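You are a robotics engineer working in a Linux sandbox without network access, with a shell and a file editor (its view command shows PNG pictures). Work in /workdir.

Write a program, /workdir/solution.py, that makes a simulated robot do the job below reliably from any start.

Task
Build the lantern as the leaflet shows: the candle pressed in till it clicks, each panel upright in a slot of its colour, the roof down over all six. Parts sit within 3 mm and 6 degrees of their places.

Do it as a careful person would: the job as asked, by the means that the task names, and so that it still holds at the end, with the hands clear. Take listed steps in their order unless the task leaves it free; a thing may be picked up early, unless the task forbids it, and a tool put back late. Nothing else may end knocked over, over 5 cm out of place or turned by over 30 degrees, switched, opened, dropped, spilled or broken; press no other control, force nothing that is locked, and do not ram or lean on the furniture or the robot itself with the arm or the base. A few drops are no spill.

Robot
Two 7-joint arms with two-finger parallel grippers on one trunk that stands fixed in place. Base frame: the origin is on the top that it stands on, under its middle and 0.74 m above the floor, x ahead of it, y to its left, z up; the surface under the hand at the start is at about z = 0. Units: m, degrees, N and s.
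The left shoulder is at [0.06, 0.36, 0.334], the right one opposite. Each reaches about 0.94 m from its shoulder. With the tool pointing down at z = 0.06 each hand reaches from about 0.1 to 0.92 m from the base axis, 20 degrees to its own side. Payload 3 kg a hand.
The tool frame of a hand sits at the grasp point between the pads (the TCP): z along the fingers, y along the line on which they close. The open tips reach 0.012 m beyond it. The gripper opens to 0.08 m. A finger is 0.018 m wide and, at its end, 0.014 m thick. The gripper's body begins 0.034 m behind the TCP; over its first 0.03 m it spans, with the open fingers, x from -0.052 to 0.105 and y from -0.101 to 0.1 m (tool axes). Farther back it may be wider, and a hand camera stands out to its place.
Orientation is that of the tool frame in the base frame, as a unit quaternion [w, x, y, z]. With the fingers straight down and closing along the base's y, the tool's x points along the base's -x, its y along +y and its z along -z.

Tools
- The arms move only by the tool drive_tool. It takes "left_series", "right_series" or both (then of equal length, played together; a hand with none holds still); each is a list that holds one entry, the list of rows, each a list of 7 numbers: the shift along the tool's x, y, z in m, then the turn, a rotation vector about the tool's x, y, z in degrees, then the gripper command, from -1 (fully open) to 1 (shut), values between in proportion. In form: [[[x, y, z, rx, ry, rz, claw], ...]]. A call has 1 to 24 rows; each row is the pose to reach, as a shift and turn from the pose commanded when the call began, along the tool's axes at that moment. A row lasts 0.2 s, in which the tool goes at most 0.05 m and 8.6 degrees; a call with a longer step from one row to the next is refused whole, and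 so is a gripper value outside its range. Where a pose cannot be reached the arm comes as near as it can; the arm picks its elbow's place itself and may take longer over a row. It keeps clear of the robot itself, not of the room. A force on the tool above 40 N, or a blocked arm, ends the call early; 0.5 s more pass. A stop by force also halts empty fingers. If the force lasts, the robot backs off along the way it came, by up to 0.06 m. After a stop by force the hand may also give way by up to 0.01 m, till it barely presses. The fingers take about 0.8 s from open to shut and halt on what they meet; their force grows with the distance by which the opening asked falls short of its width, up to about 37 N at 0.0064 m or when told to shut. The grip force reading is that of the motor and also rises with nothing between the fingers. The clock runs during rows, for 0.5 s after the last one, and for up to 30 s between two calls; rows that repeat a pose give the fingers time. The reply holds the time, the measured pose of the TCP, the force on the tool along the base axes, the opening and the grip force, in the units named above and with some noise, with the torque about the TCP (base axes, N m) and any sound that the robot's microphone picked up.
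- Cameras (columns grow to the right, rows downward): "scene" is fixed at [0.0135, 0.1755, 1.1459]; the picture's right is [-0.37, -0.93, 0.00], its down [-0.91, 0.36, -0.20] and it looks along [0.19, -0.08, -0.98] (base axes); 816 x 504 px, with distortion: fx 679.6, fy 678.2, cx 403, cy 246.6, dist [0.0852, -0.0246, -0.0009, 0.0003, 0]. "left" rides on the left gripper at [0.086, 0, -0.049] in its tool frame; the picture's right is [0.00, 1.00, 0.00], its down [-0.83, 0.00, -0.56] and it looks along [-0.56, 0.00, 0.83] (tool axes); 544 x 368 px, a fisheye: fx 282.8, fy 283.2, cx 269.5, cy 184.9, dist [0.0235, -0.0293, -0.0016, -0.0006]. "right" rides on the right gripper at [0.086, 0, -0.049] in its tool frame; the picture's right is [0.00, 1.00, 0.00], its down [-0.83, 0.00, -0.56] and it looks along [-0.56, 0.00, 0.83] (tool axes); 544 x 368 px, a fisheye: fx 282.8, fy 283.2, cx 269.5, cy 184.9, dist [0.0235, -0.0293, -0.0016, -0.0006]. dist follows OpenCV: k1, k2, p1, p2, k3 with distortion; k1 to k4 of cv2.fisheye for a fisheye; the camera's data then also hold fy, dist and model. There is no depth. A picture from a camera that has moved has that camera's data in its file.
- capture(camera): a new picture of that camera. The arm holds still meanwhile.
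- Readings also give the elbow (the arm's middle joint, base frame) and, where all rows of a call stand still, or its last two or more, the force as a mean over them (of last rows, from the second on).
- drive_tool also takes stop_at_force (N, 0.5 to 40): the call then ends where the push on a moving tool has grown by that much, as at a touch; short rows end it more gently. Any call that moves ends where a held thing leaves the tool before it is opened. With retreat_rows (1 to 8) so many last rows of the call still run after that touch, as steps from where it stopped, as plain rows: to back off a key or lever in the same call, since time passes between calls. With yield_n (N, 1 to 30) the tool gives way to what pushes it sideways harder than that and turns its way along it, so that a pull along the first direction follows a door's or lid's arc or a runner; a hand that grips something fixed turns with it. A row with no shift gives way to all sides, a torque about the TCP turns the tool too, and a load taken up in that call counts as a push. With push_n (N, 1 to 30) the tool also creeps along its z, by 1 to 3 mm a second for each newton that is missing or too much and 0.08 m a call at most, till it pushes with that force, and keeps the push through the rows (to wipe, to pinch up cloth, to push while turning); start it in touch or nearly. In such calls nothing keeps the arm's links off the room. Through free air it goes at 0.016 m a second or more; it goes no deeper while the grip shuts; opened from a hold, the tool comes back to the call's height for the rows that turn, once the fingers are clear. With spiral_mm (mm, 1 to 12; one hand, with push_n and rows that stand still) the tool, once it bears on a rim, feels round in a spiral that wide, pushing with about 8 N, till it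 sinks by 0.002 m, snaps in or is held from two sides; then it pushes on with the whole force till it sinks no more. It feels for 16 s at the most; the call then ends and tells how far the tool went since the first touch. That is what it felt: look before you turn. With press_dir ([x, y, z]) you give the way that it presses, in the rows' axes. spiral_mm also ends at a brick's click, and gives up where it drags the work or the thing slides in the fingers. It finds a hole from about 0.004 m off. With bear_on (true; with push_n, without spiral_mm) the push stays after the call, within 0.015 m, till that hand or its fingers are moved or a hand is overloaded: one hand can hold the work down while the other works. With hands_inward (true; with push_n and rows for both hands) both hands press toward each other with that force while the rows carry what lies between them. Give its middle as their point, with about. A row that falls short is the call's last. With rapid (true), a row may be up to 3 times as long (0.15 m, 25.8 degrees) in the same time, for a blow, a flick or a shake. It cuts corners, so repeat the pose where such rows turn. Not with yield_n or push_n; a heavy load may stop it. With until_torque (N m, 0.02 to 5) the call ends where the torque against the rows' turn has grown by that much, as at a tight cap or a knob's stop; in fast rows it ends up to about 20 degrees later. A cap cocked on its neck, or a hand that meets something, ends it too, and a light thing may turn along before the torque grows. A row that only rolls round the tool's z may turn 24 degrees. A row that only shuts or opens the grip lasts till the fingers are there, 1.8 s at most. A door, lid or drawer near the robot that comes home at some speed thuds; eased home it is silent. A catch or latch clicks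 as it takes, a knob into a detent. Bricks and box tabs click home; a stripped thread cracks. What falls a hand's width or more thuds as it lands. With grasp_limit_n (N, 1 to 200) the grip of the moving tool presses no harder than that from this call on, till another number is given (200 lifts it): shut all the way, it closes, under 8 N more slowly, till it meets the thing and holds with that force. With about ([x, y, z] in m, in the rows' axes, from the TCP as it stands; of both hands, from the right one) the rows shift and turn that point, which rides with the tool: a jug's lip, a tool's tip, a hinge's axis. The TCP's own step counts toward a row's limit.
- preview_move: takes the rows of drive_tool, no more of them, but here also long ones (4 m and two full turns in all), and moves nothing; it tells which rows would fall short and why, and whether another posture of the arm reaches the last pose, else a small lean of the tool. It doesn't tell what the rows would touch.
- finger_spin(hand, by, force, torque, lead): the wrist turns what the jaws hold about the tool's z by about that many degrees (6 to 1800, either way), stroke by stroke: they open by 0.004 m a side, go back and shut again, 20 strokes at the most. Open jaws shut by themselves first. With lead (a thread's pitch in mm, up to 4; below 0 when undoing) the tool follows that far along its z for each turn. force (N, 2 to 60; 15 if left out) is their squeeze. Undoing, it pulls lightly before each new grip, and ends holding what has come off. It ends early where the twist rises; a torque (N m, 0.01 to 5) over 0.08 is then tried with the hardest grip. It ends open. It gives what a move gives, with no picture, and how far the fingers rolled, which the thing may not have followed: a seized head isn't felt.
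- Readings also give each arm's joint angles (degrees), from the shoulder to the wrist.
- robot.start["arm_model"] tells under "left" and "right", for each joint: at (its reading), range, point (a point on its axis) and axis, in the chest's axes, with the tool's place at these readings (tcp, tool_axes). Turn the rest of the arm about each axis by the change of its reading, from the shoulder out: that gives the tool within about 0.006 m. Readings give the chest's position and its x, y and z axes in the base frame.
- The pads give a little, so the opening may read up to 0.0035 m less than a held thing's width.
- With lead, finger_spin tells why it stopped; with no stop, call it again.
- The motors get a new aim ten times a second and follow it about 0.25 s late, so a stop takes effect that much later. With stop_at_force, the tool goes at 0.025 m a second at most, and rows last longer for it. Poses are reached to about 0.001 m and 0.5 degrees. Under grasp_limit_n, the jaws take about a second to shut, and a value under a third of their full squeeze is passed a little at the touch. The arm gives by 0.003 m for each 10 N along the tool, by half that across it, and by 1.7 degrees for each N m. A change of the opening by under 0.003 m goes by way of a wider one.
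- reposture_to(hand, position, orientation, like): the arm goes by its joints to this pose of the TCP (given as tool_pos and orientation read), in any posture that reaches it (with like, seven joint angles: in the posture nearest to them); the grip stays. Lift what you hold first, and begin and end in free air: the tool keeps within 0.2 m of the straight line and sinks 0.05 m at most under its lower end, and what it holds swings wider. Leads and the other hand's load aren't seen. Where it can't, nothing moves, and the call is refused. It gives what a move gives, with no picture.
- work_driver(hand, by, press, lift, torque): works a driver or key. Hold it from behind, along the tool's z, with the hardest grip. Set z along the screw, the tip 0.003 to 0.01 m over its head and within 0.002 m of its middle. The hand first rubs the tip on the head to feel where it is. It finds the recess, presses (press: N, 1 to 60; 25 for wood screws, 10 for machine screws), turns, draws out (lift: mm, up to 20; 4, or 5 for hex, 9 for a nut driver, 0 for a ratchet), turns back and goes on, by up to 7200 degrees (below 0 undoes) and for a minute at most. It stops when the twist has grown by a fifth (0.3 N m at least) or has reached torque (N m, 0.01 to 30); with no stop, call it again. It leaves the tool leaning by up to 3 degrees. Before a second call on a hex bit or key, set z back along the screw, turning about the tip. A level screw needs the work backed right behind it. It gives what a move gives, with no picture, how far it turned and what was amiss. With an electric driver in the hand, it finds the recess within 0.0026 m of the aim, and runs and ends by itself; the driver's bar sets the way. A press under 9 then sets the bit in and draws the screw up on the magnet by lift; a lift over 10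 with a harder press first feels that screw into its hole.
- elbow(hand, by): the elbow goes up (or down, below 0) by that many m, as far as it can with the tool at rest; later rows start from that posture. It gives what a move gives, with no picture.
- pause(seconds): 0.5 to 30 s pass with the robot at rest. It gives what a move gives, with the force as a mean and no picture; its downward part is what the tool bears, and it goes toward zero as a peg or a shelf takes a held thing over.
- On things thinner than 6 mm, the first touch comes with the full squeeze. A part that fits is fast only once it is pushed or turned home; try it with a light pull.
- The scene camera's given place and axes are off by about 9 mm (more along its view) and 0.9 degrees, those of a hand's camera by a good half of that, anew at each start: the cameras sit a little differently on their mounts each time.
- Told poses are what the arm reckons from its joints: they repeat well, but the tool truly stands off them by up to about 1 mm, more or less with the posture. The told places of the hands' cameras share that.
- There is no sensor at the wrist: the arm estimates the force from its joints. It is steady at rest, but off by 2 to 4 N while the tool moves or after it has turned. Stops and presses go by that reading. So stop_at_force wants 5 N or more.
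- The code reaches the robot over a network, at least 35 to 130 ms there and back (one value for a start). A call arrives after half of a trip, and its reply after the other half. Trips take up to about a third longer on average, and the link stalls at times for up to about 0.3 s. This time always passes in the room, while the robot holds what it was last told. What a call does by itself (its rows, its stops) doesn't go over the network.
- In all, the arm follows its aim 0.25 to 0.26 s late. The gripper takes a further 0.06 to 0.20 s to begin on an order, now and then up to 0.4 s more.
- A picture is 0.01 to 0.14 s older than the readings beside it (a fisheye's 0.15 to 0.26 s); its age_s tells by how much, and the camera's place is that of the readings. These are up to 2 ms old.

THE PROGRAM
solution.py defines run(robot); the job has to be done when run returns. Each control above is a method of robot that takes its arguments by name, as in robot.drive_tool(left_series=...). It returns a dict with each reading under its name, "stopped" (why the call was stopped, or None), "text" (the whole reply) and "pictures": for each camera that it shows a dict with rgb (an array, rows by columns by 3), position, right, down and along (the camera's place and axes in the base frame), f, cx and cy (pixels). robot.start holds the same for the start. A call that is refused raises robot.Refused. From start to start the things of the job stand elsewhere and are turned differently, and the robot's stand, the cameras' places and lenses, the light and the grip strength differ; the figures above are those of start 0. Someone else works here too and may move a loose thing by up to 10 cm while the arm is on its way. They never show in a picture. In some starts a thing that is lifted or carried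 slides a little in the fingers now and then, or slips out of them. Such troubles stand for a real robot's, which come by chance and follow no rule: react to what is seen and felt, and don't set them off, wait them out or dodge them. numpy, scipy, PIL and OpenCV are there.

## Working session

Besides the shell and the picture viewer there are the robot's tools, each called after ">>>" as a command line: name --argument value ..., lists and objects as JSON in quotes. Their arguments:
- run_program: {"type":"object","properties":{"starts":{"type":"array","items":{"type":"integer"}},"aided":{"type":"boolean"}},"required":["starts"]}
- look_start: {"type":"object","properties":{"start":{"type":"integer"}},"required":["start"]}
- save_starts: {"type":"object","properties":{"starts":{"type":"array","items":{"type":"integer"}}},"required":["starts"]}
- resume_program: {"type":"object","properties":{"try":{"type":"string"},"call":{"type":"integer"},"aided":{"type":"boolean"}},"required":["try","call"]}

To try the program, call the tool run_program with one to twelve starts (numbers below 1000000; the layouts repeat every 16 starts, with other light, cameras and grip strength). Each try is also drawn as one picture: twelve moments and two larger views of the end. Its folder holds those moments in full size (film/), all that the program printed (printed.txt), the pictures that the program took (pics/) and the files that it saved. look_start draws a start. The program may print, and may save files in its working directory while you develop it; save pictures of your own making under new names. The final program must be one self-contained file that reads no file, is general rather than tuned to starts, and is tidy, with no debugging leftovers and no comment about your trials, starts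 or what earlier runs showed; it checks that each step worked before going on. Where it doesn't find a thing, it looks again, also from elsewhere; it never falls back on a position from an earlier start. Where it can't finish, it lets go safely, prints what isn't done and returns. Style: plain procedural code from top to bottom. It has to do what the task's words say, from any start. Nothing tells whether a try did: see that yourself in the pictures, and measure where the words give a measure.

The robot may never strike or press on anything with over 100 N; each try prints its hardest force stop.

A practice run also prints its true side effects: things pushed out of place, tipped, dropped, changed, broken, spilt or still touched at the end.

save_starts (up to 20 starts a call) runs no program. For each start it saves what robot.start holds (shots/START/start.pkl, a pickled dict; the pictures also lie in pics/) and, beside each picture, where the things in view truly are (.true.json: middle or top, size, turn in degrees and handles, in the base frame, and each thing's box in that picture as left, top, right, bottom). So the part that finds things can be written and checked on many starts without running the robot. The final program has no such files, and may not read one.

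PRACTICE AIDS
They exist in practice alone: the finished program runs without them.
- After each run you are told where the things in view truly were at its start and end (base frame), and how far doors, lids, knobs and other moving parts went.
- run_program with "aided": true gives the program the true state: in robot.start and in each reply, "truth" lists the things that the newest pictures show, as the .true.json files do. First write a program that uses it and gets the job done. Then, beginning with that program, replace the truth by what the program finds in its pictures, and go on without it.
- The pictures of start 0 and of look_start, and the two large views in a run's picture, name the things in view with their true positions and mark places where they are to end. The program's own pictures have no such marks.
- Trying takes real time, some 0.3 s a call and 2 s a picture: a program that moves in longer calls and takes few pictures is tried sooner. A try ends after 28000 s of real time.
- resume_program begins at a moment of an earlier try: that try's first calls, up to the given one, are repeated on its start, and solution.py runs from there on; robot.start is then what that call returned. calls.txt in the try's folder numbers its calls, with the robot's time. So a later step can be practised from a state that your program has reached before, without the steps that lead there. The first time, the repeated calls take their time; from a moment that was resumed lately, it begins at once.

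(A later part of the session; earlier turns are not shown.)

```bash
cd /workdir; cat src/c_plan.py src/d_move.py
```

```text
# ---------------------------------------------------------------- planning the arms' postures

# Balls (x, y, z, radius) that fill the hand, in the tool frame.
HAND_BALLS = np.array([[x, y, -0.052, 0.018] for x in (-0.014, 0.014) for y in np.linspace(-0.086, 0.086, 9)]
                      + [[0, y, -0.085, 0.032] for y in np.linspace(-0.075, 0.075, 5)]
                      + [[0.088, 0, -0.058, 0.025], [0.055, 0, -0.075, 0.025], [-0.036, 0, -0.06, 0.019]]
                      + [[0, 0, z, 0.05] for z in (-0.135, -0.19, -0.24)])
LOAD_BALLS = {'candle': [[0, 0, 0.012, 0.022]],
              'roof': [[*point, 0.022] for point in ring(0.058, 0.012, 12)] + [[0, 0, 0.03, 0.04]],
              **{colour: [[x, 0, z, 0.016] for x in (-0.014, 0.014) for z in (0.012, 0.04, 0.068, 0.096)] for colour in COLOURS}}


def forward(hand, joints):
    """The tool's poses and the joints' points and axes, for rows of joint angles."""
    model, joints = ARMS[hand]['model'], np.atleast_2d(joints)
    points, axes = np.zeros((2, len(joints), 7, 3))
    pose = np.tile(np.eye(4), (len(joints), 1, 1))
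    for j, (point, axis) in enumerate(zip(model['points'], model['axes'])):
        rotation = pose[:, :3, :3]
        points[:, j], axes[:, j] = rotation @ point + pose[:, :3, 3], rotation @ axis
        by, cross = np.radians(joints[:, j] - model['at'][j])[:, None, None], np.cross(np.eye(3), axis)
        pose[:, :3, :3] = rotation @ (np.eye(3) + np.sin(by) * cross + (1 - np.cos(by)) * (cross @ cross))
        pose[:, :3, 3] = points[:, j] - pose[:, :3, :3] @ point
    return pose @ model['tool'], points, axes


def cramp(hand, joints):
    """Per joint, from 0 to 1, how near it is to its upper limit, and from 0 to -1 to its lower one."""
    low, high = ARMS[hand]['model']['range'].T
    return (1 - (high - joints) / [20, 15, 20, 14, 20, 15, 20]).clip(0) - (1 - (joints - low) / [20, 15, 20, 45, 20, 25, 20]).clip(0)


def solve(hand, goals, joints, rounds, ease=0.0):
    """Joint angles near the given ones that bring the tool to the goals, and which of them do; with ease, they shun their limits."""
    low, high = ARMS[hand]['model']['range'].T + [[2.5], [-2.5]]
    for k in range(rounds):
        poses, points, axes = forward(hand, joints)
        twist = Rotation.from_matrix(goals[..., :3, :3] @ poses[:, :3, :3].transpose(0, 2, 1)).as_rotvec()
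        error = np.hstack([goals[..., :3, 3] - poses[:, :3, 3], 0.3 * twist])[..., None]
        effect = np.concatenate([np.cross(axes, poses[:, None, :3, 3] - points), 0.3 * axes], 2)
        drift = -np.radians(ease * (k < rounds - 5) * cramp(hand, joints))[..., None]
        for _ in range(2):
            jacobian = effect.transpose(0, 2, 1)
            step = np.degrees(drift + effect @ np.linalg.solve(jacobian @ effect + 1e-4 * np.eye(6), error - jacobian @ drift))[..., 0]
            movable = ~((joints <= low) & (step < 0) | (joints >= high) & (step > 0))[..., None]
            effect, drift = effect * movable, drift * movable
        joints = np.clip(joints + step * 20 / np.abs(step).max(1, keepdims=True).clip(20), low, high)
    return joints, np.linalg.norm(error[..., 0], axis=1) < 5e-4


def balls(hand, joints, opening, load=None):
    """Centres and radii of balls that fill the arm, from the shoulder out, then the hand and its load."""
    poses, points, axes = forward(hand, joints)
    shoulder, upper, elbow, wrist = points[:, 1], points[:, 2], points[:, 3], points[:, 4]
    fore = axes[:, 4] * ((elbow - wrist) * axes[:, 4]).sum(1, keepdims=True)
    inward = -SIDE[hand] * axes[:, 5]
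    arm = [(shoulder - [0, 0, z], 0.065) for z in (0.1, 0.17)] + [(shoulder + s * axes[:, 1], 0.065) for s in (-0.06, 0, 0.06)]
    arm += [(shoulder + t * (upper - shoulder), 0.065) for t in (0.3, 0.55, 0.8)] + [(elbow + s * axes[:, 3], 0.065) for s in (-0.05, 0.05)]
    arm += [(wrist + t * fore, 0.062) for t in (0.8, 0.6)] + [(wrist + t * fore + 0.08 * inward, 0.04) for t in (0.45, 0.3, 0.15)]
    arm += [(wrist + s * inward, 0.052) for s in (-0.005, 0.075)]
    local = [HAND_BALLS] + [[[0, s * (opening / 2 + 0.006), 0.002, 0.01], [0, s * (opening / 2 + 0.01), -0.02, 0.014]] for s in (-1, 1)]
    if load:
        filling = np.array(LOAD_BALLS[load['kind']])
        local.append(np.column_stack([apply(load['in_hand'], filling[:, :3]), filling[:, 3]]))
    local = np.vstack(local)
    centres = local[:, :3] @ poses[:, :3, :3].transpose(0, 2, 1) + poses[:, None, :3, 3]
    return np.hstack([np.stack([centre for centre, _ in arm], 1), centres]), np.r_[[radius for _, radius in arm], local[:, 3]]


def clearance(hand, joints, obstacles, opening, load=None, other_joints=None):
    """The least gap between the arm and the table, the obstacles and the rest of the robot, per row of joint angles."""
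    centres, radii = balls(hand, joints, opening, load)
    other = ARMS[OTHER[hand]]
    theirs, their_radii = balls(OTHER[hand], other['joints'] if other_joints is None else other_joints, other['opening'])
    gaps = np.where(np.arange(len(radii)) < 5, np.inf, centres[..., 2] + 0.01)
    for part, pose in [(part, np.eye(4)) for part in FIXTURES] + [(thing['hull'], thing['pose']) for thing in obstacles]:
        planes = part['planes'] @ inverse(pose)
        gaps[:, 5:] = np.minimum(gaps[:, 5:], (centres[:, 5:] @ planes[:, :3].T + planes[:, 3]).max(2))
    for centre, radius in zip(theirs[0], their_radii):
        if radius > 0.02:
            gaps = np.minimum(gaps, np.linalg.norm(centres - centre, axis=2) - radius - 0.01)
    for k in range(6):
        gaps[:, 12:] = np.minimum(gaps[:, 12:], np.linalg.norm(centres[:, 12:] - centres[:, k, None], axis=2) - radii[k])
    return (gaps - radii).min(1)


def parked(hand, busy):
    """Joint angles that swing an idle arm outward, its shoulder turned so as to leave most room at the busy point."""
    swung = lambda facing: np.array([facing, -25, -75 - facing, 135, 0, 65, -45], float)
    joints, (x, y) = ARMS[hand]['joints'], busy[:2] - ARMS[hand]['model']['points'][1, :2]
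    if np.hypot(x, y) < 0.34:
        return swung(np.clip(25 * round(np.degrees(np.arctan2(-SIDE[hand] * y, x)) / 25), -25, 50))
    return joints if np.abs(joints - swung(joints[0])).max() < 10 else swung(0)


def first_guesses(hand, goals):
    """Postures to start the search from: the arm facing each goal, with the elbow more or less to either side."""
    towards = goals[:, :2, 3] - ARMS[hand]['model']['points'][1, :2]
    facing = -SIDE[hand] * np.degrees(np.arctan2(towards[:, 1], towards[:, 0]))
    elbows = [[-0.8 * s, 15 + 0.8 * abs(s), s, 125, -s, 60, -45] for s in (0, -25, 25, -50, 50, -75, 75)]
    elbows += [[-s, -30, s, 150, 0.6 * s, 50, -45] for s in (-35, 35, -70, 70)]
    guesses = (np.array(elbows) + facing[:, None, None] * np.eye(7)[0]).reshape(-1, 7)
    poses, _, axes = forward(hand, guesses)
    have, want = poses[:, :3, 1], np.repeat(goals[:, :3, 1], len(elbows), 0)
    guesses[:, 6] += np.degrees(np.arctan2((np.cross(have, want) * axes[:, 6]).sum(1), (have * want).sum(1)))
    return guesses


def postures(hand, chains, obstacles, opening, load=None, other_joints=None):
    """For each chain of tool poses the strain of its best posture (inf if there is none), and that posture at its first pose.

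    A load counts at the first pose only, since the later ones bring it into touch."""
    chains = np.array(chains)
    other_joints = parked(OTHER[hand], chains[0, -1, :3, 3]) if other_joints is None else other_joints
    joints = first_guesses(hand, chains[:, 0])
    tries = len(joints) // len(chains)
    strain, alive = np.zeros(len(joints)), np.arange(len(joints))
    for k in range(chains.shape[1]):
        joints, reached = solve(hand, chains[alive // tries, k], joints, 10 if k else 28, ease=0 if k else 8)
        if k == 0:
            first = joints
            for shunned in ARMS[hand]['shunned']:
                reached &= np.abs(joints - shunned).max(1) > 8
        gap = clearance(hand, joints, obstacles, opening, None if k else load, other_joints)
        cost = 6 * (cramp(hand, joints) ** 2).sum(1) + ((joints[:, [2, 4]] / 70) ** 2).sum(1) + 5 * (1 - gap / 0.02).clip(0) ** 2
        strain[alive] = np.where(reached & (gap > 0.002), np.maximum(strain[alive], cost), np.inf)
        joints, alive = joints[np.isfinite(strain[alive])], alive[np.isfinite(strain[alive])]
        if not len(alive):
            break
    strain += np.abs(first - ARMS[hand]['joints']).sum(1) / 600
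    best = strain.reshape(-1, tries).argmin(1) + tries * np.arange(len(chains))
    return strain[best], first[best]


def route(hand, goal):
    """Postures that lead from the present one to the goal, with free room along the straight ways between them."""
    arm = ARMS[hand]
    ends = np.array([arm['joints'], goal])
    weights = np.array([1, 1, 1, 1, 0.7, 0.7, 0.4])
    gaps = lambda joints: clearance(hand, joints, all_but(arm['load']), arm['opening'], arm['load'])
    end_gaps = gaps(ends)

    def free(a, b):
        way = np.linspace(a, b, 3 + int(np.abs((b - a) * weights).max() / 1.5))
        from_ends = np.abs((way[:, None] - ends) * weights).max(2)
        return (gaps(way) > np.minimum(0.02, (end_gaps - 0.004 + from_ends * 0.001).min(1))).all()

    if free(*ends):
        return [goal]
    between = np.linspace(*ends, 5)
    nodes = [solve(hand, shift(x, 0, z) @ forward(hand, between)[0], between, 20)[0] for x in (0, -0.08) for z in (0.05, 0.12, 0.2)]
    scatter = np.random.default_rng(0).normal(0, 22, (150, 7))
    nodes = np.clip(np.vstack(nodes + [np.linspace(*ends, 150) + scatter]), *(arm['model']['range'].T + [[8], [-8]]))
    nodes = np.vstack([ends, nodes[gaps(nodes) > 0.025]])
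    length = np.linalg.norm((nodes[:, None] - nodes) * weights, axis=2) + 20
    for _ in range(150):
        before = shortest_path(length, indices=1, return_predecessors=True)[1]
        if before[0] < 0:
            break
        path = [0]
        while path[-1] != 1:
            path.append(before[path[-1]])
        blocked = [(a, b) for a, b in zip(path, path[1:]) if not free(nodes[a], nodes[b])]
        if not blocked:
            return nodes[path[1:]]
        for a, b in blocked:
            length[a, b] = length[b, a] = np.inf
    raise Trouble('there is no free way for the %s arm' % hand)


def load_model(hand, start):
    told, chest = start['arm_model'][hand], frame(start['chest position'], np.array(start['chest axes']).T)
    axes = np.array(told['axis']) @ chest[:3, :3].T
    return dict(at=np.array(told['at']), range=np.array(told['range'], float), points=apply(chest, told['point']),
                axes=axes / np.linalg.norm(axes, axis=1, keepdims=True),
                tool=chest @ frame(told['tcp'], Rotation.from_matrix(np.array(told['tool_axes']).T).as_matrix()))


# ---------------------------------------------------------------- moving

def take_readings(reply):
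    for hand, arm in ARMS.items():
        w, x, y, z = reply[hand + '_orientation']
        arm.update(pose=frame(reply[hand + '_tool_pos'], Rotation.from_quat([x, y, z, w]).as_matrix()),
                   joints=np.array(reply[hand + '_joint angles']), opening=reply[hand + '_opening'])


def command(robot, hand, goal, control, arguments):
    """Makes one call that moves a hand to a goal. Returns its reply, which also tells whether the hand arrived."""
    arm = ARMS[hand]
    try:
        reply = control(**arguments)
    except robot.Refused as refusal:
        raise Trouble('the %s arm refused to move: %s' % (hand, refusal))
    take_readings(reply)
    load = arm['load']
    if load:
        load['pose'] = arm['pose'] @ load['in_hand']
        if arm['opening'] < HANDLING[load['kind']]['width'] / 2:
            arm['load'] = None
            raise Trouble('%s slipped out of the fingers' % name_of(load['kind']))
    return dict(reply, arrived=not reply['stopped'] and distance(arm['pose'], goal) < 0.005 and angle(arm['pose'], goal) < 2.5)


def follow(robot, hand, poses, **options):
    """Moves a hand through the poses, one a row."""
    arm = ARMS[hand]
    steps = [inverse(arm['pose']) @ pose for pose in poses]
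    rows = [[*step[:3, 3].tolist(), *Rotation.from_matrix(step[:3, :3]).as_rotvec(degrees=True).tolist(), arm['claw']] for step in steps]
    return command(robot, hand, poses[-1], robot.drive_tool, {hand + '_series': [rows], **options})


def drive(robot, hand, goal, step, rest=1, **options):
    """Moves a hand straight towards a goal, at most step m a row."""
    start = ARMS[hand]['pose']
    relative = inverse(start) @ goal
    whole = np.r_[relative[:3, 3], Rotation.from_matrix(relative[:3, :3]).as_rotvec()]
    count = min(int(max(distance(start, goal) / step, angle(start, goal) / 7)) + 1, 24 - rest)
    return follow(robot, hand, [start @ nudge(whole * min(k / count, 1)) for k in range(1, count + rest + 1)], **options)


def glide(robot, hand, goal, step=0.035, **options):
    reply = drive(robot, hand, goal, step, **options)
    if not reply['arrived']:
        raise Trouble('the %s hand did not get through (%s)' % (hand, reply['stopped'] or 'out of reach'))


def set_fingers(robot, hand, opening):
    arm = ARMS[hand]
    if arm['claw'] != 1 - opening / 0.04:
        arm['claw'] = 1 - opening / 0.04
        drive(robot, hand, arm['pose'], 1, rest=0)


def travel(robot, hand, joints):
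    """Takes an arm to a posture, by a free way and in legs that are short enough to be followed closely."""
    arm = ARMS[hand]
    for node in route(hand, joints):
        legs = int(np.abs((node - arm['joints']) / [60, 60, 60, 60, 100, 100, 180]).max()) + 1
        for stop in np.linspace(arm['joints'], node, legs + 1)[1:]:
            pose = forward(hand, stop)[0][0]
            x, y, z, w = Rotation.from_matrix(pose[:3, :3]).as_quat().tolist()
            reply = command(robot, hand, pose, robot.reposture_to,
                            dict(hand=hand, position=pose[:3, 3].tolist(), orientation=[w, x, y, z], like=stop.tolist()))
            if not reply['arrived']:
                raise Trouble('the %s arm was stopped on its way (%s)' % (hand, reply['stopped']))


def reach(robot, hand, chains, obstacles, extra_strain=0.0):
    """Parks the other arm and takes this one to the start of the chain of poses that it follows best. Returns which that is."""
    arm, idle = ARMS[hand], ARMS[OTHER[hand]]
    aside = parked(OTHER[hand], chains[0][-1][:3, 3])
    if np.abs(idle['joints'] - aside).max() > 10:
        try:
            travel(robot, OTHER[hand], aside)
        except Trouble as trouble:
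            print(trouble)
    for _ in range(4):
        strain, joints = postures(hand, chains, obstacles, arm['opening'], arm['load'], idle['joints'])
        best, load = np.argmin(strain + extra_strain), arm['load']
        if not np.isfinite(strain[best]):
            break
        try:
            travel(robot, hand, joints[best])
            return best
        except Trouble as trouble:
            if arm['load'] is not load:
                raise
            print(trouble)
            arm['shunned'].append(joints[best])
    raise Trouble('the %s hand cannot get where it is needed' % hand)


def look(robot, hand):
    arm = ARMS[hand]
    return make_view(hand, robot.capture(camera=hand)['pictures'][hand], arm['pose'], arm['opening'])
```

```bash
cd /workdir; cat src/e_find.py src/f_job.py
```

```text
# ---------------------------------------------------------------- finding the things

CAMERA = shift(0.086, 0, -0.049) @ turn('y', -34.2)
# Where the survey's tool goes, as x, y and tilt for the left hand; the right one mirrors it.
SURVEYS = [[(0.47, 0.42, 40), (0.49, 0.1, 45), (0.25, 0.07, 15)], [(0.42, 0.5, 30), (0.4, 0.18, 40), (0.3, -0.04, 25)]]
# How many there are of each kind, and the least score at which one counts as found.
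WANTED = {'leaflet': (1, 0.35), 'base': (1, 0.45), 'roof': (1, 0.55), 'holder': (2, 0.45), 'candle': (1, 0.4),
          **{colour: (2, 0.35) for colour in COLOURS}}
LEANING = np.array([0.01, 0.01, 2e-4, 0.02, 0.005, 0.15])


def name_of(kind):
    return 'the %s panel' % kind if kind in COLOURS else 'the ' + kind


def unknown_ground(height):
    """Stands in for what has not been found yet."""
    return add_thing('unknown', np.eye(4), [box((0, -0.7, -1), (0.72, 0.62, height), spacing=9)])


def overview(robot, round_number):
    views = []
    for hand in HANDS:
        set_fingers(robot, hand, 0.08)
        for x, y, tilt in SURVEYS[round_number % len(SURVEYS)]:
            turns = [0, 25, -25, 50, -50, 90, -90]
            chains = [[shift(x, SIDE[hand] * y, 0.36) @ downward(yaw, tilt)] for yaw in turns]
            reach(robot, hand, chains, THINGS, np.abs(turns) / 15)
            views.append(look(robot, hand))
    return views


def gap_to(thing, points):
    """How far outside a thing's hull the nearest of the points lies."""
    planes = thing['hull']['planes'] @ inverse(thing['pose'])
    return (np.asarray(points) @ planes[:, :3].T + planes[:, 3]).max(-1).min()


def freedom_of(kind):
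    return LEANING if kind in COLOURS else ON_TABLE


def move_thing(thing, pose):
    """Notes a thing's new pose. What is built into the base goes with it."""
    thing['pose'] = pose
    if thing['kind'] == 'base':
        for part in THINGS:
            if part['seat'] is not None:
                part['pose'] = pose @ part['seat']


def find_cartons(views):
    """Notes whatever large brown things stand about, as blocks to keep clear of."""
    brown = (from_above(views, 'wood', 0.008, TABLE) > 0.5).astype(np.uint8)
    brown = cv2.morphologyEx(cv2.morphologyEx(brown, cv2.MORPH_CLOSE, np.ones((9, 9))), cv2.MORPH_OPEN, np.ones((36, 36)))
    for contour in cv2.findContours(brown, cv2.RETR_EXTERNAL, cv2.CHAIN_APPROX_SIMPLE)[0]:
        corners = cv2.boxPoints(cv2.minAreaRect(contour))[:, ::-1] * CELL + TABLE[::2]
        if all(gap_to(thing, [[*corners.mean(0), 0.01]]) > 0.02 for thing in things('base', 'roof', 'holder')):
            add_thing('carton', np.eye(4), [solid([[x, y, z] for x, y in corners for z in (0, 0.16)], spacing=9)])


def find_things(views):
    """Finds everything anew that is not built in yet. Returns the kinds that are missing."""
    former = things('base')
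    THINGS[:] = [thing for thing in THINGS if thing['seat'] is not None]
    missing = []
    for kind, (count, least) in WANTED.items():
        for pose, score in search(views, kind, TABLE, 8):
            in_the_way = things('leaflet', kind) if kind in COLOURS + ('candle',) else things('leaflet', 'base', kind)
            clear = all(gap_to(thing, apply(pose, grid((-0.01, 0.01), [0], [0.012]))) > 0.015 for thing in in_the_way)
            if score > least and clear and len(things(kind)) < count and pose[0, 3] > 0.03:
                if kind == 'base' and former and angle(pose, former[0]['pose']) > 90:
                    pose = pose @ turn('z', 180)
                move_thing(add_thing(kind, pose), pose @ shift(z=FLOOR * (kind in COLOURS)))
        missing += [kind] * (count - len(things(kind)))
    find_cartons(views)
    return missing


def refine(views):
    for thing in things('base', 'roof', 'candle', 'holder', *COLOURS):
        if thing['seat'] is None:
            others = [other for other in all_but(thing) if other['kind'] != 'carton']
            move_thing(thing, fit(views, thing['shape'], thing['pose'], others, freedom_of(thing['kind']))[0])


def aimed_at(point, span, yaw, tilt):
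    """The tool pose at which the camera looks at a point from that far off."""
    return frame(point) @ downward(yaw, tilt) @ turn('y', -34.2) @ shift(z=-span) @ inverse(CAMERA)


def calibrate(robot, hand, far_views):
    """Measures how a hand's camera sits on its mount, from pictures of the base taken from several sides."""
    base = things('base')[0]
    views, used = [], []
    for span, tilts in ((0.24, (15, 30)), (0.17, (0, 15, -15)), (0.2, (0, 15, 30, -15))):
        options = [(yaw, tilt) for yaw in range(0, 360, 30) for tilt in tilts]
        nearness = [sum(6 * max(0, 1 - angle(turn('z', yaw), turn('z', other)) / 110) for other in used) for yaw, _ in options]
        chains = [[aimed_at(apply(base['pose'], [0, 0, 0.02]), span, *option)] for option in options]
        used.append(options[reach(robot, hand, chains, THINGS, np.array(nearness))][0])
        views.append(look(robot, hand))
    views += [view for view in far_views if view['hand'] == hand]
    pose, shares = fit(views, base['shape'], base['pose'], all_but(base), reaches=(20, 14, 10, 7, 5, 3, 2, 2), calibrate=hand)
    if shares[:3].min() < 0.5:
        MOUNT[hand] = np.zeros(6)
        raise Trouble('the base did not look as expected')
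    move_thing(base, pose)


def survey(robot, first_round):
    """Looks over the table, if need be again from elsewhere, till every part is found."""
    views = []
    for round_number in (first_round, first_round + 1):
        ground = unknown_ground(0.27)
        try:
            views += overview(robot, round_number)
        finally:
            THINGS[:] = all_but(ground)
        missing = find_things(views)
        if not missing:
            break
    if 'base' in missing or 'leaflet' in missing:
        raise Trouble('the base or the leaflet is not to be seen')
    for hand in HANDS[::-1]:
        if not MOUNT[hand].any():
            calibrate(robot, hand, views)
    refine(views)


def locate(view, thing):
    """Measures a thing's pose from close by. It must be about where it was last seen."""
    pose, shares = fit([view], thing['shape'], thing['pose'], all_but(thing), freedom_of(thing['kind']), reaches=(14, 9, 5, 3, 2, 2))
    if shares[0] < 0.45:
        raise Trouble('%s is not where it was' % name_of(thing['kind']))
    move_thing(thing, pose)


# ---------------------------------------------------------------- building

# Per part: its width in the fingers, their opening, the height and tilts of the grip, the step between the grip's turns,
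# the turn after which the part looks the same, and how far to the side the hand looks from when taking and when placing it.
HANDLING = {
    'candle': dict(width=0.038, opening=0.056, height=0.021, tilts=(0, 15, -15, 28, -28), step=20, symmetry=20, aside=(0, 0), mouth=0.008),
    'roof': dict(width=0.022, opening=0.046, height=0.053, tilts=(0, 15, -15, 28, -28, 40), step=20, symmetry=60, aside=(0, 0.19), mouth=0.008),
    **{colour: dict(width=0.0035, opening=0.024, height=0.101, tilts=(0, 10, -10), step=180, symmetry=180, aside=(0.028, 0.028), mouth=0.017)
       for colour in COLOURS}}
SEATS = {'candle': shift(z=FLOOR), 'roof': shift(z=0.113)}
CARRY_HEIGHT = 0.145
# How far off the measured seat a part is set at each try: x, y and turn.
TRIES = [(0, 0, 0), (0, 0, 0), (0, 0, 1), (0, 0, -1), (0.001, 0, 0), (-0.001, 0, 0), (0, 0.001, 0), (0, -0.001, 0)]
IN_HAND = np.array([0.004, 0.001, 0.002, 0.01, 0.04, 0.01])
ACROSS_PADS = np.array([1e-5, 0.001, 1e-5, 0.004, 1e-5, 1e-5])


def level(thing):
    """A thing's pose without its lean, and at the same place where it is gripped."""
    height = HANDLING[thing['kind']]['height']
    return frame(apply(thing['pose'], [0, 0, height])) @ turn('z', yaw_of(thing['pose'])) @ shift(z=-height)


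def way_to(pose, grip, aside):
    """The tool's way to a part at this pose: high up and to the side, lower down to look, right over it, at it."""
    tool = pose @ grip
    x, y = aside * tool[:2, 1]
    return [shift(x, y, max(0.045, CARRY_HEIGHT - pose[2, 3])) @ tool, shift(x, y, 0.045) @ tool, shift(z=0.03) @ tool, tool]


def outward(pose, grip):
    """The sides along the grip's y from which a place in the base can be approached."""
    across = (pose @ grip)[:2, 1] @ (pose[:2, 3] - things('base')[0]['pose'][:2, 3])
    return (np.sign(across),) * 2 if abs(across) > 0.02 else (1, -1)


def grips_for(kind):
    handling = HANDLING[kind]
    options = [(yaw, tilt) for tilt in handling['tilts'] for yaw in range(0, 360, handling['step'])]
    return [shift(z=handling['height'] + abs(tilt) / 20000) @ downward(yaw, tilt) for yaw, tilt in options], np.abs(options)[:, 1] / 25


def taking_strain(hand, thing):
    handling, (grips, _) = HANDLING[thing['kind']], grips_for(thing['kind'])
    sides = (1, -1) if handling['aside'][0] else (0,)
    chains = [way_to(level(thing), grip, side * handling['aside'][0]) for grip in grips for side in sides]
    return postures(hand, chains, all_but(thing), handling['opening'])[0].reshape(len(grips), -1).min(1)


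def placing_strain(hand, kind, seat, obstacles):
    """Per grip, the least strain with which a part that is held so goes into its seat, turned whichever way fits."""
    handling, (grips, awkwardness) = HANDLING[kind], grips_for(kind)
    pose = things('base')[0]['pose'] @ seat
    chains = [way_to(pose, grip, side * handling['aside'][1]) for grip in grips for side in outward(pose, grip)]
    strain = postures(hand, chains, obstacles, handling['width'] + 0.01)[0]
    strain = strain.reshape(len(handling['tilts']), 360 // handling['symmetry'], -1, 2)
    return np.broadcast_to(strain.min((1, 3))[:, None], strain.shape[:3]).ravel() + awkwardness


def plan(thing, seat):
    """The least strain with which one hand takes a thing to a seat, that hand, and the strain that each grip brings at the seat."""
    options = []
    for hand in HANDS:
        placing = placing_strain(hand, thing['kind'], seat, all_but(thing, *things('base')))
        options.append(((taking_strain(hand, thing) + placing).min(), hand, placing))
    return min(options, key=lambda option: option[0])


def take(robot, hand, thing, placing):
    arm, handling, (grips, _) = ARMS[hand], HANDLING[thing['kind']], grips_for(thing['kind'])
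    options = [(k, side * handling['aside'][0]) for k in np.flatnonzero(np.isfinite(placing)) for side in (1, -1)]
    set_fingers(robot, hand, handling['opening'])
    chains = [way_to(level(thing), grips[k], aside) for k, aside in options]
    k, aside = options[reach(robot, hand, chains, all_but(thing), placing[[k for k, _ in options]])]
    glide(robot, hand, way_to(level(thing), grips[k], aside)[1], rest=2)
    locate(look(robot, hand), thing)
    high, _, over, at = way_to(level(thing), grips[k], aside)
    glide(robot, hand, over)
    glide(robot, hand, at, 0.005, stop_at_force=8)
    look(robot, hand)
    set_fingers(robot, hand, 0)
    if abs(arm['opening'] - handling['width'] + 0.001) > 0.003 or arm['opening'] < 0.0015:
        set_fingers(robot, hand, handling['opening'])
        raise Trouble('the fingers missed %s' % name_of(thing['kind']))
    arm['load'], thing['in_hand'], thing['as_gripped'] = thing, inverse(grips[k]), inverse(grips[k])
    glide(robot, hand, over, 0.01, rest=0)
    glide(robot, hand, high)


def measure_panel(view, tool, thing):
    """A held panel's pose. The pads fix its plane; the two ends of the edge that faces the camera show how it has slid and swung."""
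    pose, shares = fit([view], thing['shape'], tool @ thing['in_hand'], freedom=ACROSS_PADS, pivot=tool, reaches=(6, 4, 3, 2))
    near = 0.027 * np.sign(apply(inverse(pose), eye(view)[:3, 3])[0])
    heights = np.arange(-0.25, 0.135, 0.0002)
    pixels = project(view, apply(pose, grid([near], [0], heights)))
    heights, pixels = heights[in_picture(view, pixels)], pixels[in_picture(view, pixels)]
    pixels = np.stack([np.interp(np.arange(pixels[0, 1], pixels[-1, 1], 0.25), pixels[:, 1], pixels[:, k]) for k in (0, 1)], 1)
    rgb = sum(sample(view['image'], pixels[None] + [k, 0]) for k in (-1, 0, 1))[0] / 3
    like, rows = likeness(rgb, thing['kind']), pixels[4:-4, 1]
    corners = np.array([[near, 0, 0], [near, 0, 0.115]])
    expected = project(view, apply(pose, corners))[:, 1]
    change = np.linalg.norm(rgb[8:] - rgb[:-8], axis=1)
    covered = np.convolve(like, np.ones(120) / 120)[119:][8:]
    tip = change * covered ** 2 * (1.1 - like[:-8]) / (1 + ((rows - expected[0]) / 40) ** 2) * (rows < expected[1] - 60)
    top = np.abs(np.log(rgb[8:].sum(1) / rgb[:-8].sum(1))) * like[8:] * like[:-8] / (1 + ((rows - expected[1]) / 25) ** 2)
    seen = rows[[tip.argmax(), top.argmax()]]
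    moved = lambda slip: tool @ nudge([0, 0, slip[0], 0, slip[1], 0]) @ inverse(tool) @ pose
    slip = least_squares(lambda slip: project(view, apply(moved(slip), corners))[:, 1] - seen, [0, 0], x_scale=[0.001, 0.01]).x
    return moved(slip), covered[tip.argmax()]


def measure_load(view, hand):
    arm = ARMS[hand]
    thing = arm['load']
    if thing['kind'] in COLOURS:
        pose, share = measure_panel(view, arm['pose'], thing)
    else:
        pose, (share,) = fit([view], thing['shape'], arm['pose'] @ thing['in_hand'], all_but(thing), IN_HAND, arm['pose'], (14, 9, 5, 3, 2, 2))
    if share < 0.3:
        raise Trouble('%s is not to be made out in the fingers' % name_of(thing['kind']))
    thing['pose'], thing['in_hand'] = pose, inverse(arm['pose']) @ pose


def press_home(robot, hand, tool):
    """Lowers the load till it bears on something. Returns whether that was its seat."""
    arm = ARMS[hand]
    kind = arm['load']['kind']
    glide(robot, hand, shift(z=HANDLING[kind]['mouth'] + 0.004) @ tool, rest=2, stop_at_force=10)
    reply = drive(robot, hand, shift(z=-0.012) @ tool, 0.003, stop_at_force=15 if kind == 'candle' else 8)
    if kind == 'candle':
        return 'snap' in reply['text'] or 'click' in reply['text']
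    return reply['stopped'] is not None and abs(arm['pose'][2, 3] - tool[2, 3]) < 0.003


def lantern():
    """The base together with the panels that stand in it."""
    base = things('base')[0]
    panels = [solid(apply(thing['seat'], thing['shape'][0]['corners']), thing['kind']) for thing in things(*COLOURS) if thing['seat'] is not None]
    return dict(base, shape=base['shape'] + panels)


def place(robot, hand, thing, seat):
    arm, handling, base = ARMS[hand], HANDLING[thing['kind']], things('base')[0]
    seats = [seat @ turn('z', yaw) for yaw in range(0, 360, handling['symmetry'])]
    options = [(seat, side * handling['aside'][1]) for seat in seats for side in outward(base['pose'] @ seat, inverse(thing['in_hand']))]
    way = lambda seat, aside: way_to(base['pose'] @ seat, inverse(thing['in_hand']), aside)
    seat, aside = options[reach(robot, hand, [way(*option) for option in options], all_but(thing, base))]
    for x, y, yaw in TRIES:
        glide(robot, hand, way(seat, aside)[1], rest=2)
        view = look(robot, hand)
        measure_load(view, hand)
        if thing['kind'] == 'roof':
            pose, shares = fit([view], lantern()['shape'], base['pose'], [thing], reaches=(14, 9, 5, 3, 2, 2))
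            move_thing(base, pose)
        else:
            locate(view, base)
        _, beside, over, at = way(seat @ shift(x, y) @ turn('z', yaw), aside)
        glide(robot, hand, over, 0.02, rest=0)
        if press_home(robot, hand, at):
            break
        drive(robot, hand, shift(z=over[2, 3] - arm['pose'][2, 3]) @ arm['pose'], 0.015, rest=0)
    else:
        raise Trouble('%s does not go into its place' % name_of(thing['kind']))
    look(robot, hand)
    arm['load'], thing['seat'] = None, seat
    move_thing(base, base['pose'])
    set_fingers(robot, hand, handling['width'] + 0.012)
    glide(robot, hand, over, 0.015, rest=0)
    glide(robot, hand, beside, rest=2)
    view = look(robot, hand)
    locate(view, base)
    pose, shares = fit([view], thing['shape'], thing['pose'], all_but(thing), np.array([0.003] * 3 + [0.03] * 3))
    print('PLACED', thing['kind'], (inverse(thing['pose']) @ pose)[:3, 3].round(4), round(angle(pose, thing['pose']), 1), shares.round(2))
    glide(robot, hand, shift(z=max(0, 0.17 - beside[2, 3])) @ beside, rest=0)


def loose(kind):
    return [thing for thing in things(kind) if thing['seat'] is None]


def taken(seat):
    return any(thing['seat'] is not None and distance(thing['seat'], seat) < 0.01 for thing in THINGS)


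def build(robot):
    """Does the leaflet's steps that are still open: the candle, three panels side by side, the other three, the roof."""
    for kind, seat in [('candle', SEATS['candle'])] + [(COLOURS[k % 3], SLOTS[k]) for k in (5, 4, 3, 2, 1, 0)] + [('roof', SEATS['roof'])]:
        if taken(seat):
            continue
        parts = loose(kind)
        if not parts or kind == 'roof' and not all(map(taken, SLOTS)):
            print('skip', kind)
            continue
        plans = [plan(part, seat) for part in parts]
        later = [plan(part, turn('z', 180) @ seat)[0] for part in parts[::-1]] if len(parts) == 2 else [0]
        best = np.argmin([min(now[0], 100) + min(then, 50) for now, then in zip(plans, later)])
        strain, hand, placing = plans[best]
        print('PLAN', kind, parts[best]['pose'][:2, 3].round(3), hand, round(strain, 1))
        if not np.isfinite(strain):
            print('neither hand can take %s to its place' % name_of(kind))
            continue
        take(robot, hand, parts[best], placing)
        place(robot, hand, parts[best], seat)


def rise(robot):
    for hand, arm in ARMS.items():
        if arm['pose'][2, 3] < 0.33:
            drive(robot, hand, shift(z=0.35 - arm['pose'][2, 3]) @ arm['pose'], 0.04)


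def run(robot):
    THINGS.clear()
    for hand in HANDS:
        ARMS[hand] = dict(model=load_model(hand, robot.start), claw=-1.0, load=None, shunned=[])
        MOUNT[hand] = np.zeros(6)
    take_readings(robot.start)
    for attempt in range(5):
        try:
            rise(robot)
            survey(robot, attempt)
            build(robot)
            break
        except Trouble as trouble:
            print(trouble)
            if any(arm['load'] for arm in ARMS.values()):
                break
    rise(robot)
```

```bash
cd /workdir; cat dev/lg.py dev/res.py dev/wrap.py dev/mk.sh dev/mock.py dev/lib.py dev/lay.py; ls runs; cat truth16.txt | head -60
```

```text
from lib import *
def load(run):
    d=glob.glob(f'/workdir/runs/{run}/log.pkl')[0]; return pickle.load(open(d,'rb'))['log']
def vw(S,e):
    pic=dict(e['pic'],rgb=cv2.imdecode(e['jpg'],1)); h=e['args']['camera']; a=e['arms'][h]
    S.MOUNT.update(e['mount']); v=S.make_view(h,pic,a['pose'],a['opening']); v['tool']=a['pose']; v['arm']=a; v['e']=e
    return v
def cap(L,n): return [e for e in L if e['n']==n and e['name']=='capture'][0]
def restore(S,e):
    S.THINGS.clear(); S.MOUNT.update(e['mount'])
    for t in e['things']:
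        x=S.add_thing(t['kind'],t['pose'],None if t['kind'] in S.SHAPES else [S.solid(t['corners'],spacing=9)]); x['seat']=t['seat']
def show(L,a=0,b=9999,moves=True):
    for e in L:
        if not a<=e['n']<=b: continue
        if e['name']=='print': print(e['n'],'   >>',e['text'])
        elif e['name']=='fit':
            d=np.linalg.inv(e['before'])@e['pose']; from scipy.spatial.transform import Rotation as R
            print(e['n'],'   fit',e['kind'],(e['pose'][:3,3]*1e3).round(1),yaw(e['pose']),'d',(d[:3,3]*1e3).round(1),R.from_matrix(d[:3,:3]).as_rotvec(degrees=True).round(1),e['shares'].round(2))
        elif 'refused' in e: print(e['n'],e['name'],'REFUSED',e['refused'])
        elif e['name']=='capture':
            if moves: print(e['n'],'capture',e['args']['camera'])
        elif moves or e['odd'] or e['reply']['stopped']:
            r=e['reply']; h=e['args'].get('hand') or ('left' if 'left_series' in e['args'] else 'right')
            print(e['n'],e['name'][:5],h[0],r[h+'_tool_pos'],'F',r[h+'_ft_force'],'op',r[h+'_opening'],'t',r['clock'],r['stopped'] or '',' | '.join(e['odd'])[:220])
if __name__=='__main__':
    L=load(sys.argv[1]); a=sys.argv[2:]
    if a and a[0]=='pics':
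        S=build('ab'); ns=list(map(int,a[2:])); mont([cv2.imdecode(cap(L,n)['jpg'],1)[:,:,::-1] for n in ns],ns,int(a[1]))
    elif a: show(L,int(a[0]),int(a[1]))
    else: show(L,moves=False)
# usage: res.py RUN CAPTURE body.py [limit]  -> solution.py that restores the program's state at that capture and runs body(robot)
from lg import *
import base64,subprocess
L=load(sys.argv[1]); n=int(sys.argv[2]); e=cap(L,n)
blob=base64.b64encode(pickle.dumps(dict(arms=e['arms'],mount=e['mount'],things=e['things']))).decode()
open('/tmp/extra.py','w').write('''

def _restore(robot):
    import base64, pickle
    s = pickle.loads(base64.b64decode(%r))
    THINGS.clear(); MOUNT.update(s['mount']); ARMS.update(s['arms'])
    for t in s['things']:
        x = add_thing(t['kind'], t['pose'], None if t['kind'] in SHAPES else [solid(t['corners'], spacing=9)])
        x.update({k: v for k, v in t.items() if k != 'corners'})
    for a in ARMS.values():
        if a['load']:
            x = min(things(a['load']['kind']), key=lambda t: distance(t['pose'], a['pose'] @ a['load']['in_hand']))
            x['in_hand'] = a['load']['in_hand']; a['load'] = x
''' % blob + open(sys.argv[3]).read() + '''
def run(robot):
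    _restore(robot); body(robot)
''')
subprocess.run(['./mk.sh',sys.argv[4] if len(sys.argv)>4 else '800','/tmp/extra.py'])


# ======== development wrapper: logging and a wall-clock guard
import time as _time, pickle as _pickle
_LOG = []
_T0 = [0, 0]
class _Spy:
    def __init__(self, robot):
        self._r = robot; self.start = robot.start; self.Refused = robot.Refused
    def __getattr__(self, name):
        f = getattr(self._r, name)
        def call(**k):
            if _time.time() - _T0[0] > _LIMIT or _T0[1] > 900:
                raise SystemExit('guard')
            _T0[1] += 1
            try:
                r = f(**k)
            except self._r.Refused as e:
                _LOG.append(dict(n=_T0[1], name=name, args=k, refused=str(e))); _T0[1] -= 0
                raise
            odd = [l for l in r['text'].split('\n') if not l.startswith(('left_', 'right_', 'chest', 'clock', 'left joints allow', 'right joints allow', 'taken'))]
            e = dict(n=_T0[1], name=name, args=k, reply={a: b for a, b in r.items() if a != 'pictures'}, odd=odd, wall=_time.time() - _T0[0])
            if name == 'capture':
                e.update(arms={h: dict(a, load=a['load'] and dict(kind=a['load']['kind'], in_hand=a['load']['in_hand'])) for h, a in ARMS.items()},
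                         mount=dict(MOUNT), things=[dict(kind=t['kind'], pose=t['pose'], seat=t['seat'], corners=t['hull']['corners']) for t in THINGS],
                         jpg=cv2.imencode('.png', r['pictures'][k['camera']]['rgb'])[1], pic={a: b for a, b in r['pictures'][k['camera']].items() if a != 'rgb'})
            _LOG.append(e)
            return r
        return call
_fit = fit
def fit(views, shape, pose, *a, **k):
    out = _fit(views, shape, pose, *a, **k)
    _LOG.append(dict(n=_T0[1], name='fit', kind=[n for n, s in SHAPES.items() if s is shape], before=pose, pose=out[0], shares=out[1], held=len(a) > 2))
    return out
_print = print
def print(*a):
    _LOG.append(dict(n=_T0[1], name='print', text=' '.join(map(str, a))))
    if not str(a[0]).startswith(('PLA', '.')): _print('[%d]' % _T0[1], str(' '.join(map(str, a)))[:200])
_run = run
def run(robot):
    _T0[:] = _time.time(), 0; _LOG.clear()
    try:
        _run(_Spy(robot))
    except SystemExit:
        _print('GUARD')
    finally:
        _pickle.dump(dict(log=_LOG, start={a: b for a, b in robot.start.items() if a != 'pictures'}), open('log.pkl', 'wb'))
        _print('calls', _T0[1], 'wall %.0f' % (_time.time() - _T0[0]), 'began', _time.strftime('%H:%M:%S', _time.gmtime(_T0[0])), 'built', sum(t['seat'] is not None for t in THINGS))
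#!/bin/bash
# usage: mk.sh [final | limit seconds [extra file]]
cat /workdir/src/[a-z]_*.py > /workdir/solution.py
if [ "$1" != final ]; then [ -n "$2" ] && cat $2 >> /workdir/solution.py; echo "_LIMIT = ${1:-900}" >> /workdir/solution.py; cat /workdir/dev/wrap.py >> /workdir/solution.py; fi
python -m py_compile /workdir/solution.py && wc -l /workdir/solution.py
from lib import *; from lay import *
import time,copy
from scipy.spatial.transform import Rotation as R
class Refused(Exception): pass
class Mock:
    Refused=Refused
    def __init__(s,S,n,mod=None):
        s.S=S; s.start=setup(S,n)
        if mod: mod(S)
        s.world=[dict(t) for t in S.THINGS]; s.q={h:np.array(s.start[h+'_joint angles']) for h in S.HANDS}; s.open={h:.08 for h in S.HANDS}
        s.calls=0; s.pics=0; s.clock=0; s.mingap=1; s.held={h:None for h in S.HANDS}
    def reply(s,stopped=None,text=''):
        r=dict(stopped=stopped,text=text); s.calls+=1
        for h in s.S.HANDS:
            T=s.S.forward(h,s.q[h])[0][0]; x,y,z,w=R.from_matrix(T[:3,:3]).as_quat()
            r.update({h+'_tool_pos':T[:3,3],h+'_orientation':[w,x,y,z],h+'_joint angles':s.q[h],h+'_opening':s.open[h],h+'_ft_force':[0,0,0]})
            if s.held[h]: s.held[h][0]['pose']=T@s.held[h][1]
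        return r
    def capture(s,camera): s.pics+=1; return dict(pictures={camera:None})
    def reposture_to(s,hand,position,orientation,like):
        s.clock+=.9+np.abs(np.array(like)-s.q[hand]).max()/35; s.q[hand]=np.array(like); return s.reply()
    def drive_tool(s,left_series=None,right_series=None,stop_at_force=None,**k):
        S=s.S; h='left' if left_series else 'right'; rows=(left_series or right_series)[0]; assert 1<=len(rows)<=24
        T0=S.forward(h,s.q[h])[0][0]; prev=np.zeros(6); s.clock+=.5+.2*len(rows)
        for row in rows:
            d=np.array(row[:6])-prev; prev=np.array(row[:6]); assert np.linalg.norm(d[:3])<=.05 and np.linalg.norm(d[3:])<=8.6,(d,)
            G=T0@S.frame(row[:3],R.from_rotvec(row[3:6],degrees=True).as_matrix())
            if s.held[h] and stop_at_force:
                t=s.held[h][0]; z=(G@s.held[h][1])[2,3]; B=[w for w in s.world if w['kind']=='base'][0]
                floor=.111 if t['kind']=='roof' else .006
                if t['kind']!='roof' and t['kind']=='candle' or t['kind']=='roof':
                    if np.linalg.norm((G@s.held[h][1])[:2,3]-B['pose'][:2,3])>.02: floor=0
                if z<floor:
                    s.q[h]=S.solve(h,S.shift(z=floor-z)@G,s.q[h][None],15)[0][0]; return s.reply('force','heard: snap')
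            q,ok=S.solve(h,G,s.q[h][None],15); s.q[h]=q[0]
            if not ok[0]: return s.reply()
            want=.04*(1-row[6])
            if want<1e-6 and not s.held[h]:
                c=[w for w in s.world if w['kind'] in S.HANDLING and np.linalg.norm(S.apply(w['pose'],[0,0,S.HANDLING[w['kind']]['height']])-G[:3,3])<.006]
                if c: s.held[h]=(c[0],S.inverse(G)@c[0]['pose'])
            if s.held[h] and want<S.HANDLING[s.held[h][0]['kind']]['width']: s.open[h]=S.HANDLING[s.held[h][0]['kind']]['width']-.0005
            else: s.open[h]=want; s.held[h]=None
        return s.reply()
def trial(S,n,mod=None,quiet=False):
    m=Mock(S,n,mod); out=[]
    S.print=lambda *a: out.append(' '.join(map(str,a)))
    S.make_view=lambda hand,*a: dict(hand=hand)
    def find(views):
        S.THINGS[:]=[t for t in S.THINGS if t['seat'] is not None]
        for w in m.world:
            if not any(t['kind']==w['kind'] and S.distance(t['pose'],w['pose'])<.005 for t in S.THINGS): S.THINGS.append(dict(w))
        return []
    S.find_things=find
    def fit(views,shape,pose,*a,calibrate=None,**k):
        if calibrate: S.MOUNT[calibrate]=np.ones(6)*1e-9
        return pose,np.ones(len(views))
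    S.fit=fit; t=time.time(); S.run(m)
    built=sum(t['seat'] is not None for t in S.THINGS)
    if not quiet: print(n,'built',built,'calls',m.calls,'pics',m.pics,'clock %.0f cpu %.0f'%(m.clock,time.time()-t),' '.join(o.split()[-2][0]+o.split()[-1] for o in out if o.startswith('PLAN')),[o for o in out if not o.startswith('PLA')],flush=True)
    return built,out
if __name__=='__main__':
    S=build()
    for n in map(int,sys.argv[1:]): trial(S,n)
import types,glob,numpy as np,cv2,pickle,json,os,sys
from mont import mont
np.set_printoptions(precision=3,suppress=True,linewidth=200)
def build(parts=None):
    S=types.ModuleType('S')
    src=''.join(open(f).read() for f in sorted(glob.glob('/workdir/src/[a-z]_*.py')) if parts is None or os.path.basename(f)[0] in parts)
    open('/tmp/S.py','w').write(src)
    exec(compile(src,'/tmp/S.py','exec'),S.__dict__)
    S.MOUNT.update(left=np.zeros(6),right=np.zeros(6))
    return S
def scene_px(p,pts):
    R=np.array([p[k] for k in ('right','down','along')]); c=(np.array(pts)-p['position'])@R.T
    uv,_=cv2.projectPoints(c,np.zeros(3),np.zeros(3),np.array([[p['f'],0,p['cx']],[0,p['fy'],p['cy']],[0,0,1]]),np.array(p['dist']))
    return uv[:,0],c[:,2]
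def view_of(S,hand,pic,opening=0.08,tool=None):
    from scipy.spatial.transform import Rotation as R
    pic={k:(np.array(v) if isinstance(v,list) else v) for k,v in pic.items()}
    if tool is None:
        cam=S.frame(pic['position'],R.from_matrix(np.array([pic[k] for k in ('right','down','along')]).T).as_matrix())
        C=S.frame([.086,0,-.049],R.from_matrix(np.array([[0,1,0],[-.827,0,-.562],[-.562,0,.827]]).T).as_matrix())
        tool=cam@np.linalg.inv(C)
    v=S.make_view(hand,pic,tool,opening); v['tool']=tool
    return v
def draw(S,view,items,zoom=2,crop=None,others=(),fingers=True):
    im=np.clip(view['image'][:,:,::-1],0,255).astype(np.uint8)
    im=cv2.resize(im,None,fx=zoom,fy=zoom,interpolation=cv2.INTER_CUBIC); allp=[]
    for shape,T in items:
        pts,uv,n,col=S.outline(view,shape,T,[(t['shape'],t['pose']) for t in others])
        if not len(uv): continue
        allp.append(uv); sh,found=S.find_edges(view,uv,n,col,2)
        for p,s,f in zip(uv,sh,found):
            q=((p+0.5)*zoom-0.5)*16
            cv2.circle(im,(int(q[0]),int(q[1])),18,(255,255,0) if f and abs(s)<1.2 else (0,0,255),-1,cv2.LINE_AA,4)
    if fingers:
        for shape,T in view['fingers']:
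            for part in shape: cv2.polylines(im,[cv2.convexHull((S.project(view,S.apply(T,part['corners']))*zoom).astype(np.int32))],True,(0,255,255),1)
    if crop and allp:
        uv=np.vstack(allp); x0,y0=(np.maximum(uv.min(0)-15,0)*zoom).astype(int); x1,y1=((uv.max(0)+15)*zoom).astype(int)
        im=im[y0:y1,x0:x1]; z=min(crop/im.shape[0],crop/im.shape[1]); im=cv2.resize(im,None,fx=z,fy=z)
    return im
def yaw(T): return round(float(np.degrees(np.arctan2(T[1,0],T[0,0]))),1)
import re,pickle,numpy as np
def layouts():
    out={}
    for l in open('/workdir/truth16.txt'):
        if l.startswith('---'): cur=out.setdefault(int(l[3:]),[]); continue
        m=re.match(r'\s*(.*?) (\[.*?\]) (\[.*?\]) (\S+)',l)
        cur.append((m[1],eval(m[2]),eval(m[3]),float(m[4])))
    return out
def setup(S,n):
    s=pickle.load(open(f'/workdir/shots/{n}/start.pkl','rb'))
    S.THINGS.clear()
    for h in S.HANDS: S.ARMS[h]=dict(model=S.load_model(h,s),joints=np.array(s[h+'_joint angles']),opening=0.08,load=None,shunned=[])
    for name,c,size,yaw in layouts()[n]:
        T=S.shift(c[0],c[1],0)@S.turn('z',yaw)
        if 'carton' in name: S.add_thing('carton',T,[S.box((-size[0]/2,-size[1]/2,0),(size[0]/2,size[1]/2,size[2]),spacing=1)])
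        elif 'leaflet' in name: S.add_thing('leaflet',T@S.turn('z',90)@S.shift(-.0965))
        elif name.endswith('panel'): S.add_thing(name.split()[0],T@S.shift(z=.006))
        else: S.add_thing(name.split()[1],T)
    return s
002_start0
003_start0
004_start0
005_start0
006_start0
007_start2
007_start3
008_start3
009_start3
010_start3
011_start3
012_start2
013_start3
014_start2
015_start2
016_start1
016_start10
016_start4
016_start5
016_start6
016_start7
--- 0
   battery candle [0.157, -0.108, 0.02] [0.038, 0.038, 0.039] -159.0 
   candle carton [0.64, 0.485, 0.035] [0.16, 0.12, 0.07] -84.0 
   green panel [0.25, 0.287, 0.064] [0.054, 0.004, 0.115] -88.0 
   green panel [0.374, 0.426, 0.064] [0.054, 0.004, 0.115] -89.0 
   lantern base [0.354, 0.045, 0.012] [0.152, 0.132, 0.023] -178.0 
   lantern roof [0.337, -0.39, 0.034] [0.159, 0.138, 0.068] 140.0 
   leaflet [0.603, 0.053, 0.133] [0.42, 0.193, 0.265] -87.0 
   orange panel [0.247, 0.373, 0.064] [0.054, 0.004, 0.115] -88.0 
   orange panel [0.378, 0.254, 0.064] [0.054, 0.004, 0.115] -89.0 
   panel holder [0.25, 0.287, 0.012] [0.25, 0.056, 0.023] -88.0 
   panel holder [0.376, 0.34, 0.012] [0.25, 0.056, 0.023] -89.0 
   pink panel [0.252, 0.201, 0.064] [0.054, 0.004, 0.115] -88.0 
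   pink panel [0.376, 0.34, 0.064] [0.054, 0.004, 0.115] -89.0 
--- 1
   battery candle [0.298, -0.474, 0.02] [0.038, 0.038, 0.039] -98.0 
   candle carton [0.59, 0.335, 0.035] [0.16, 0.12, 0.07] -84.0 
   green panel [0.139, 0.089, 0.064] [0.054, 0.004, 0.115] -90.0 
   green panel [0.291, 0.244, 0.064] [0.054, 0.004, 0.115] -85.0 
   lantern base [0.27, -0.077, 0.012] [0.152, 0.132, 0.023] 100.0 
   lantern kit carton [0.58, -0.595, 0.075] [0.24, 0.16, 0.15] -94.0 
   lantern roof [0.231, -0.32, 0.034] [0.159, 0.138, 0.068] -148.0 
   leaflet [0.558, -0.16, 0.133] [0.42, 0.193, 0.265] -91.0 
   orange panel [0.138, 0.175, 0.064] [0.054, 0.004, 0.115] -90.0 
   orange panel [0.306, 0.073, 0.064] [0.054, 0.004, 0.115] -85.0 
   panel holder [0.299, 0.158, 0.012] [0.25, 0.056, 0.023] -85.0 
   pink panel [0.14, 0.003, 0.064] [0.054, 0.004, 0.115] -90.0 
   pink panel [0.299, 0.158, 0.064] [0.054, 0.004, 0.115] -85.0 
--- 2
   battery candle [0.395, 0.01, 0.02] [0.038, 0.038, 0.039] -23.0 
   candle carton [0.64, 0.485, 0.035] [0.16, 0.12, 0.07] -84.0 
   green panel [0.282, 0.252, 0.064] [0.054, 0.004, 0.115] -93.0 
   green panel [0.388, 0.345, 0.064] [0.054, 0.004, 0.115] -90.0 
   lantern base [0.247, -0.003, 0.012] [0.152, 0.132, 0.023] -104.0 
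   lantern roof [0.179, -0.23, 0.034] [0.159, 0.138, 0.068] -178.0 
   leaflet [0.555, 0.096, 0.133] [0.42, 0.193, 0.265] -87.0 
   orange panel [0.286, 0.338, 0.064] [0.054, 0.004, 0.115] -93.0 
   orange panel [0.389, 0.173, 0.064] [0.054, 0.004, 0.115] -90.0 
   panel holder [0.282, 0.252, 0.012] [0.25, 0.056, 0.023] -93.0 
   panel holder [0.388, 0.259, 0.012] [0.25, 0.056, 0.023] -90.0 
   pink panel [0.277, 0.166, 0.064] [0.054, 0.004, 0.115] -93.0 
   pink panel [0.388, 0.259, 0.064] [0.054, 0.004, 0.115] -90.0 
--- 3
   battery candle [0.442, -0.395, 0.02] [0.038, 0.038, 0.039] -163.0 
   candle carton [0.64, 0.335, 0.035] [0.16, 0.12, 0.07] -84.0 
   green panel [0.213, 0.085, 0.064] [0.054, 0.004, 0.115] -95.0 
   green panel [0.428, 0.209, 0.064] [0.054, 0.004, 0.115] -116.0 
   lantern base [0.343, -0.218, 0.012] [0.152, 0.132, 0.023] -19.0 
   lantern kit carton [0.63, -0.595, 0.075] [0.24, 0.16, 0.15] -94.0 
   lantern roof [0.256, -0.431, 0.034] [0.159, 0.138, 0.068] 99.0 
   leaflet [0.596, -0.15, 0.133] [0.42, 0.193, 0.265] -86.0 
   orange panel [0.22, 0.171, 0.064] [0.054, 0.004, 0.115] -95.0 
   orange panel [0.352, 0.054, 0.064] [0.054, 0.004, 0.115] -116.0 
   panel holder [0.39, 0.132, 0.012] [0.25, 0.056, 0.023] -116.0 
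   pink panel [0.205, -0.001, 0.064] [0.054, 0.004, 0.115] -95.0 
   pink panel [0.39, 0.132, 0.064] [0.054, 0.004, 0.115] -116.0 
--- 4
   battery candle [0.417, -0.058, 0.02] [0.038, 0.038, 0.039] -47.0 
   candle carton [0.64, 0.485, 0.035] [0.16, 0.12, 0.07] -84.0 
   green panel [0.267, 0.298, 0.064] [0.054, 0.004, 0.115] -114.0 
```

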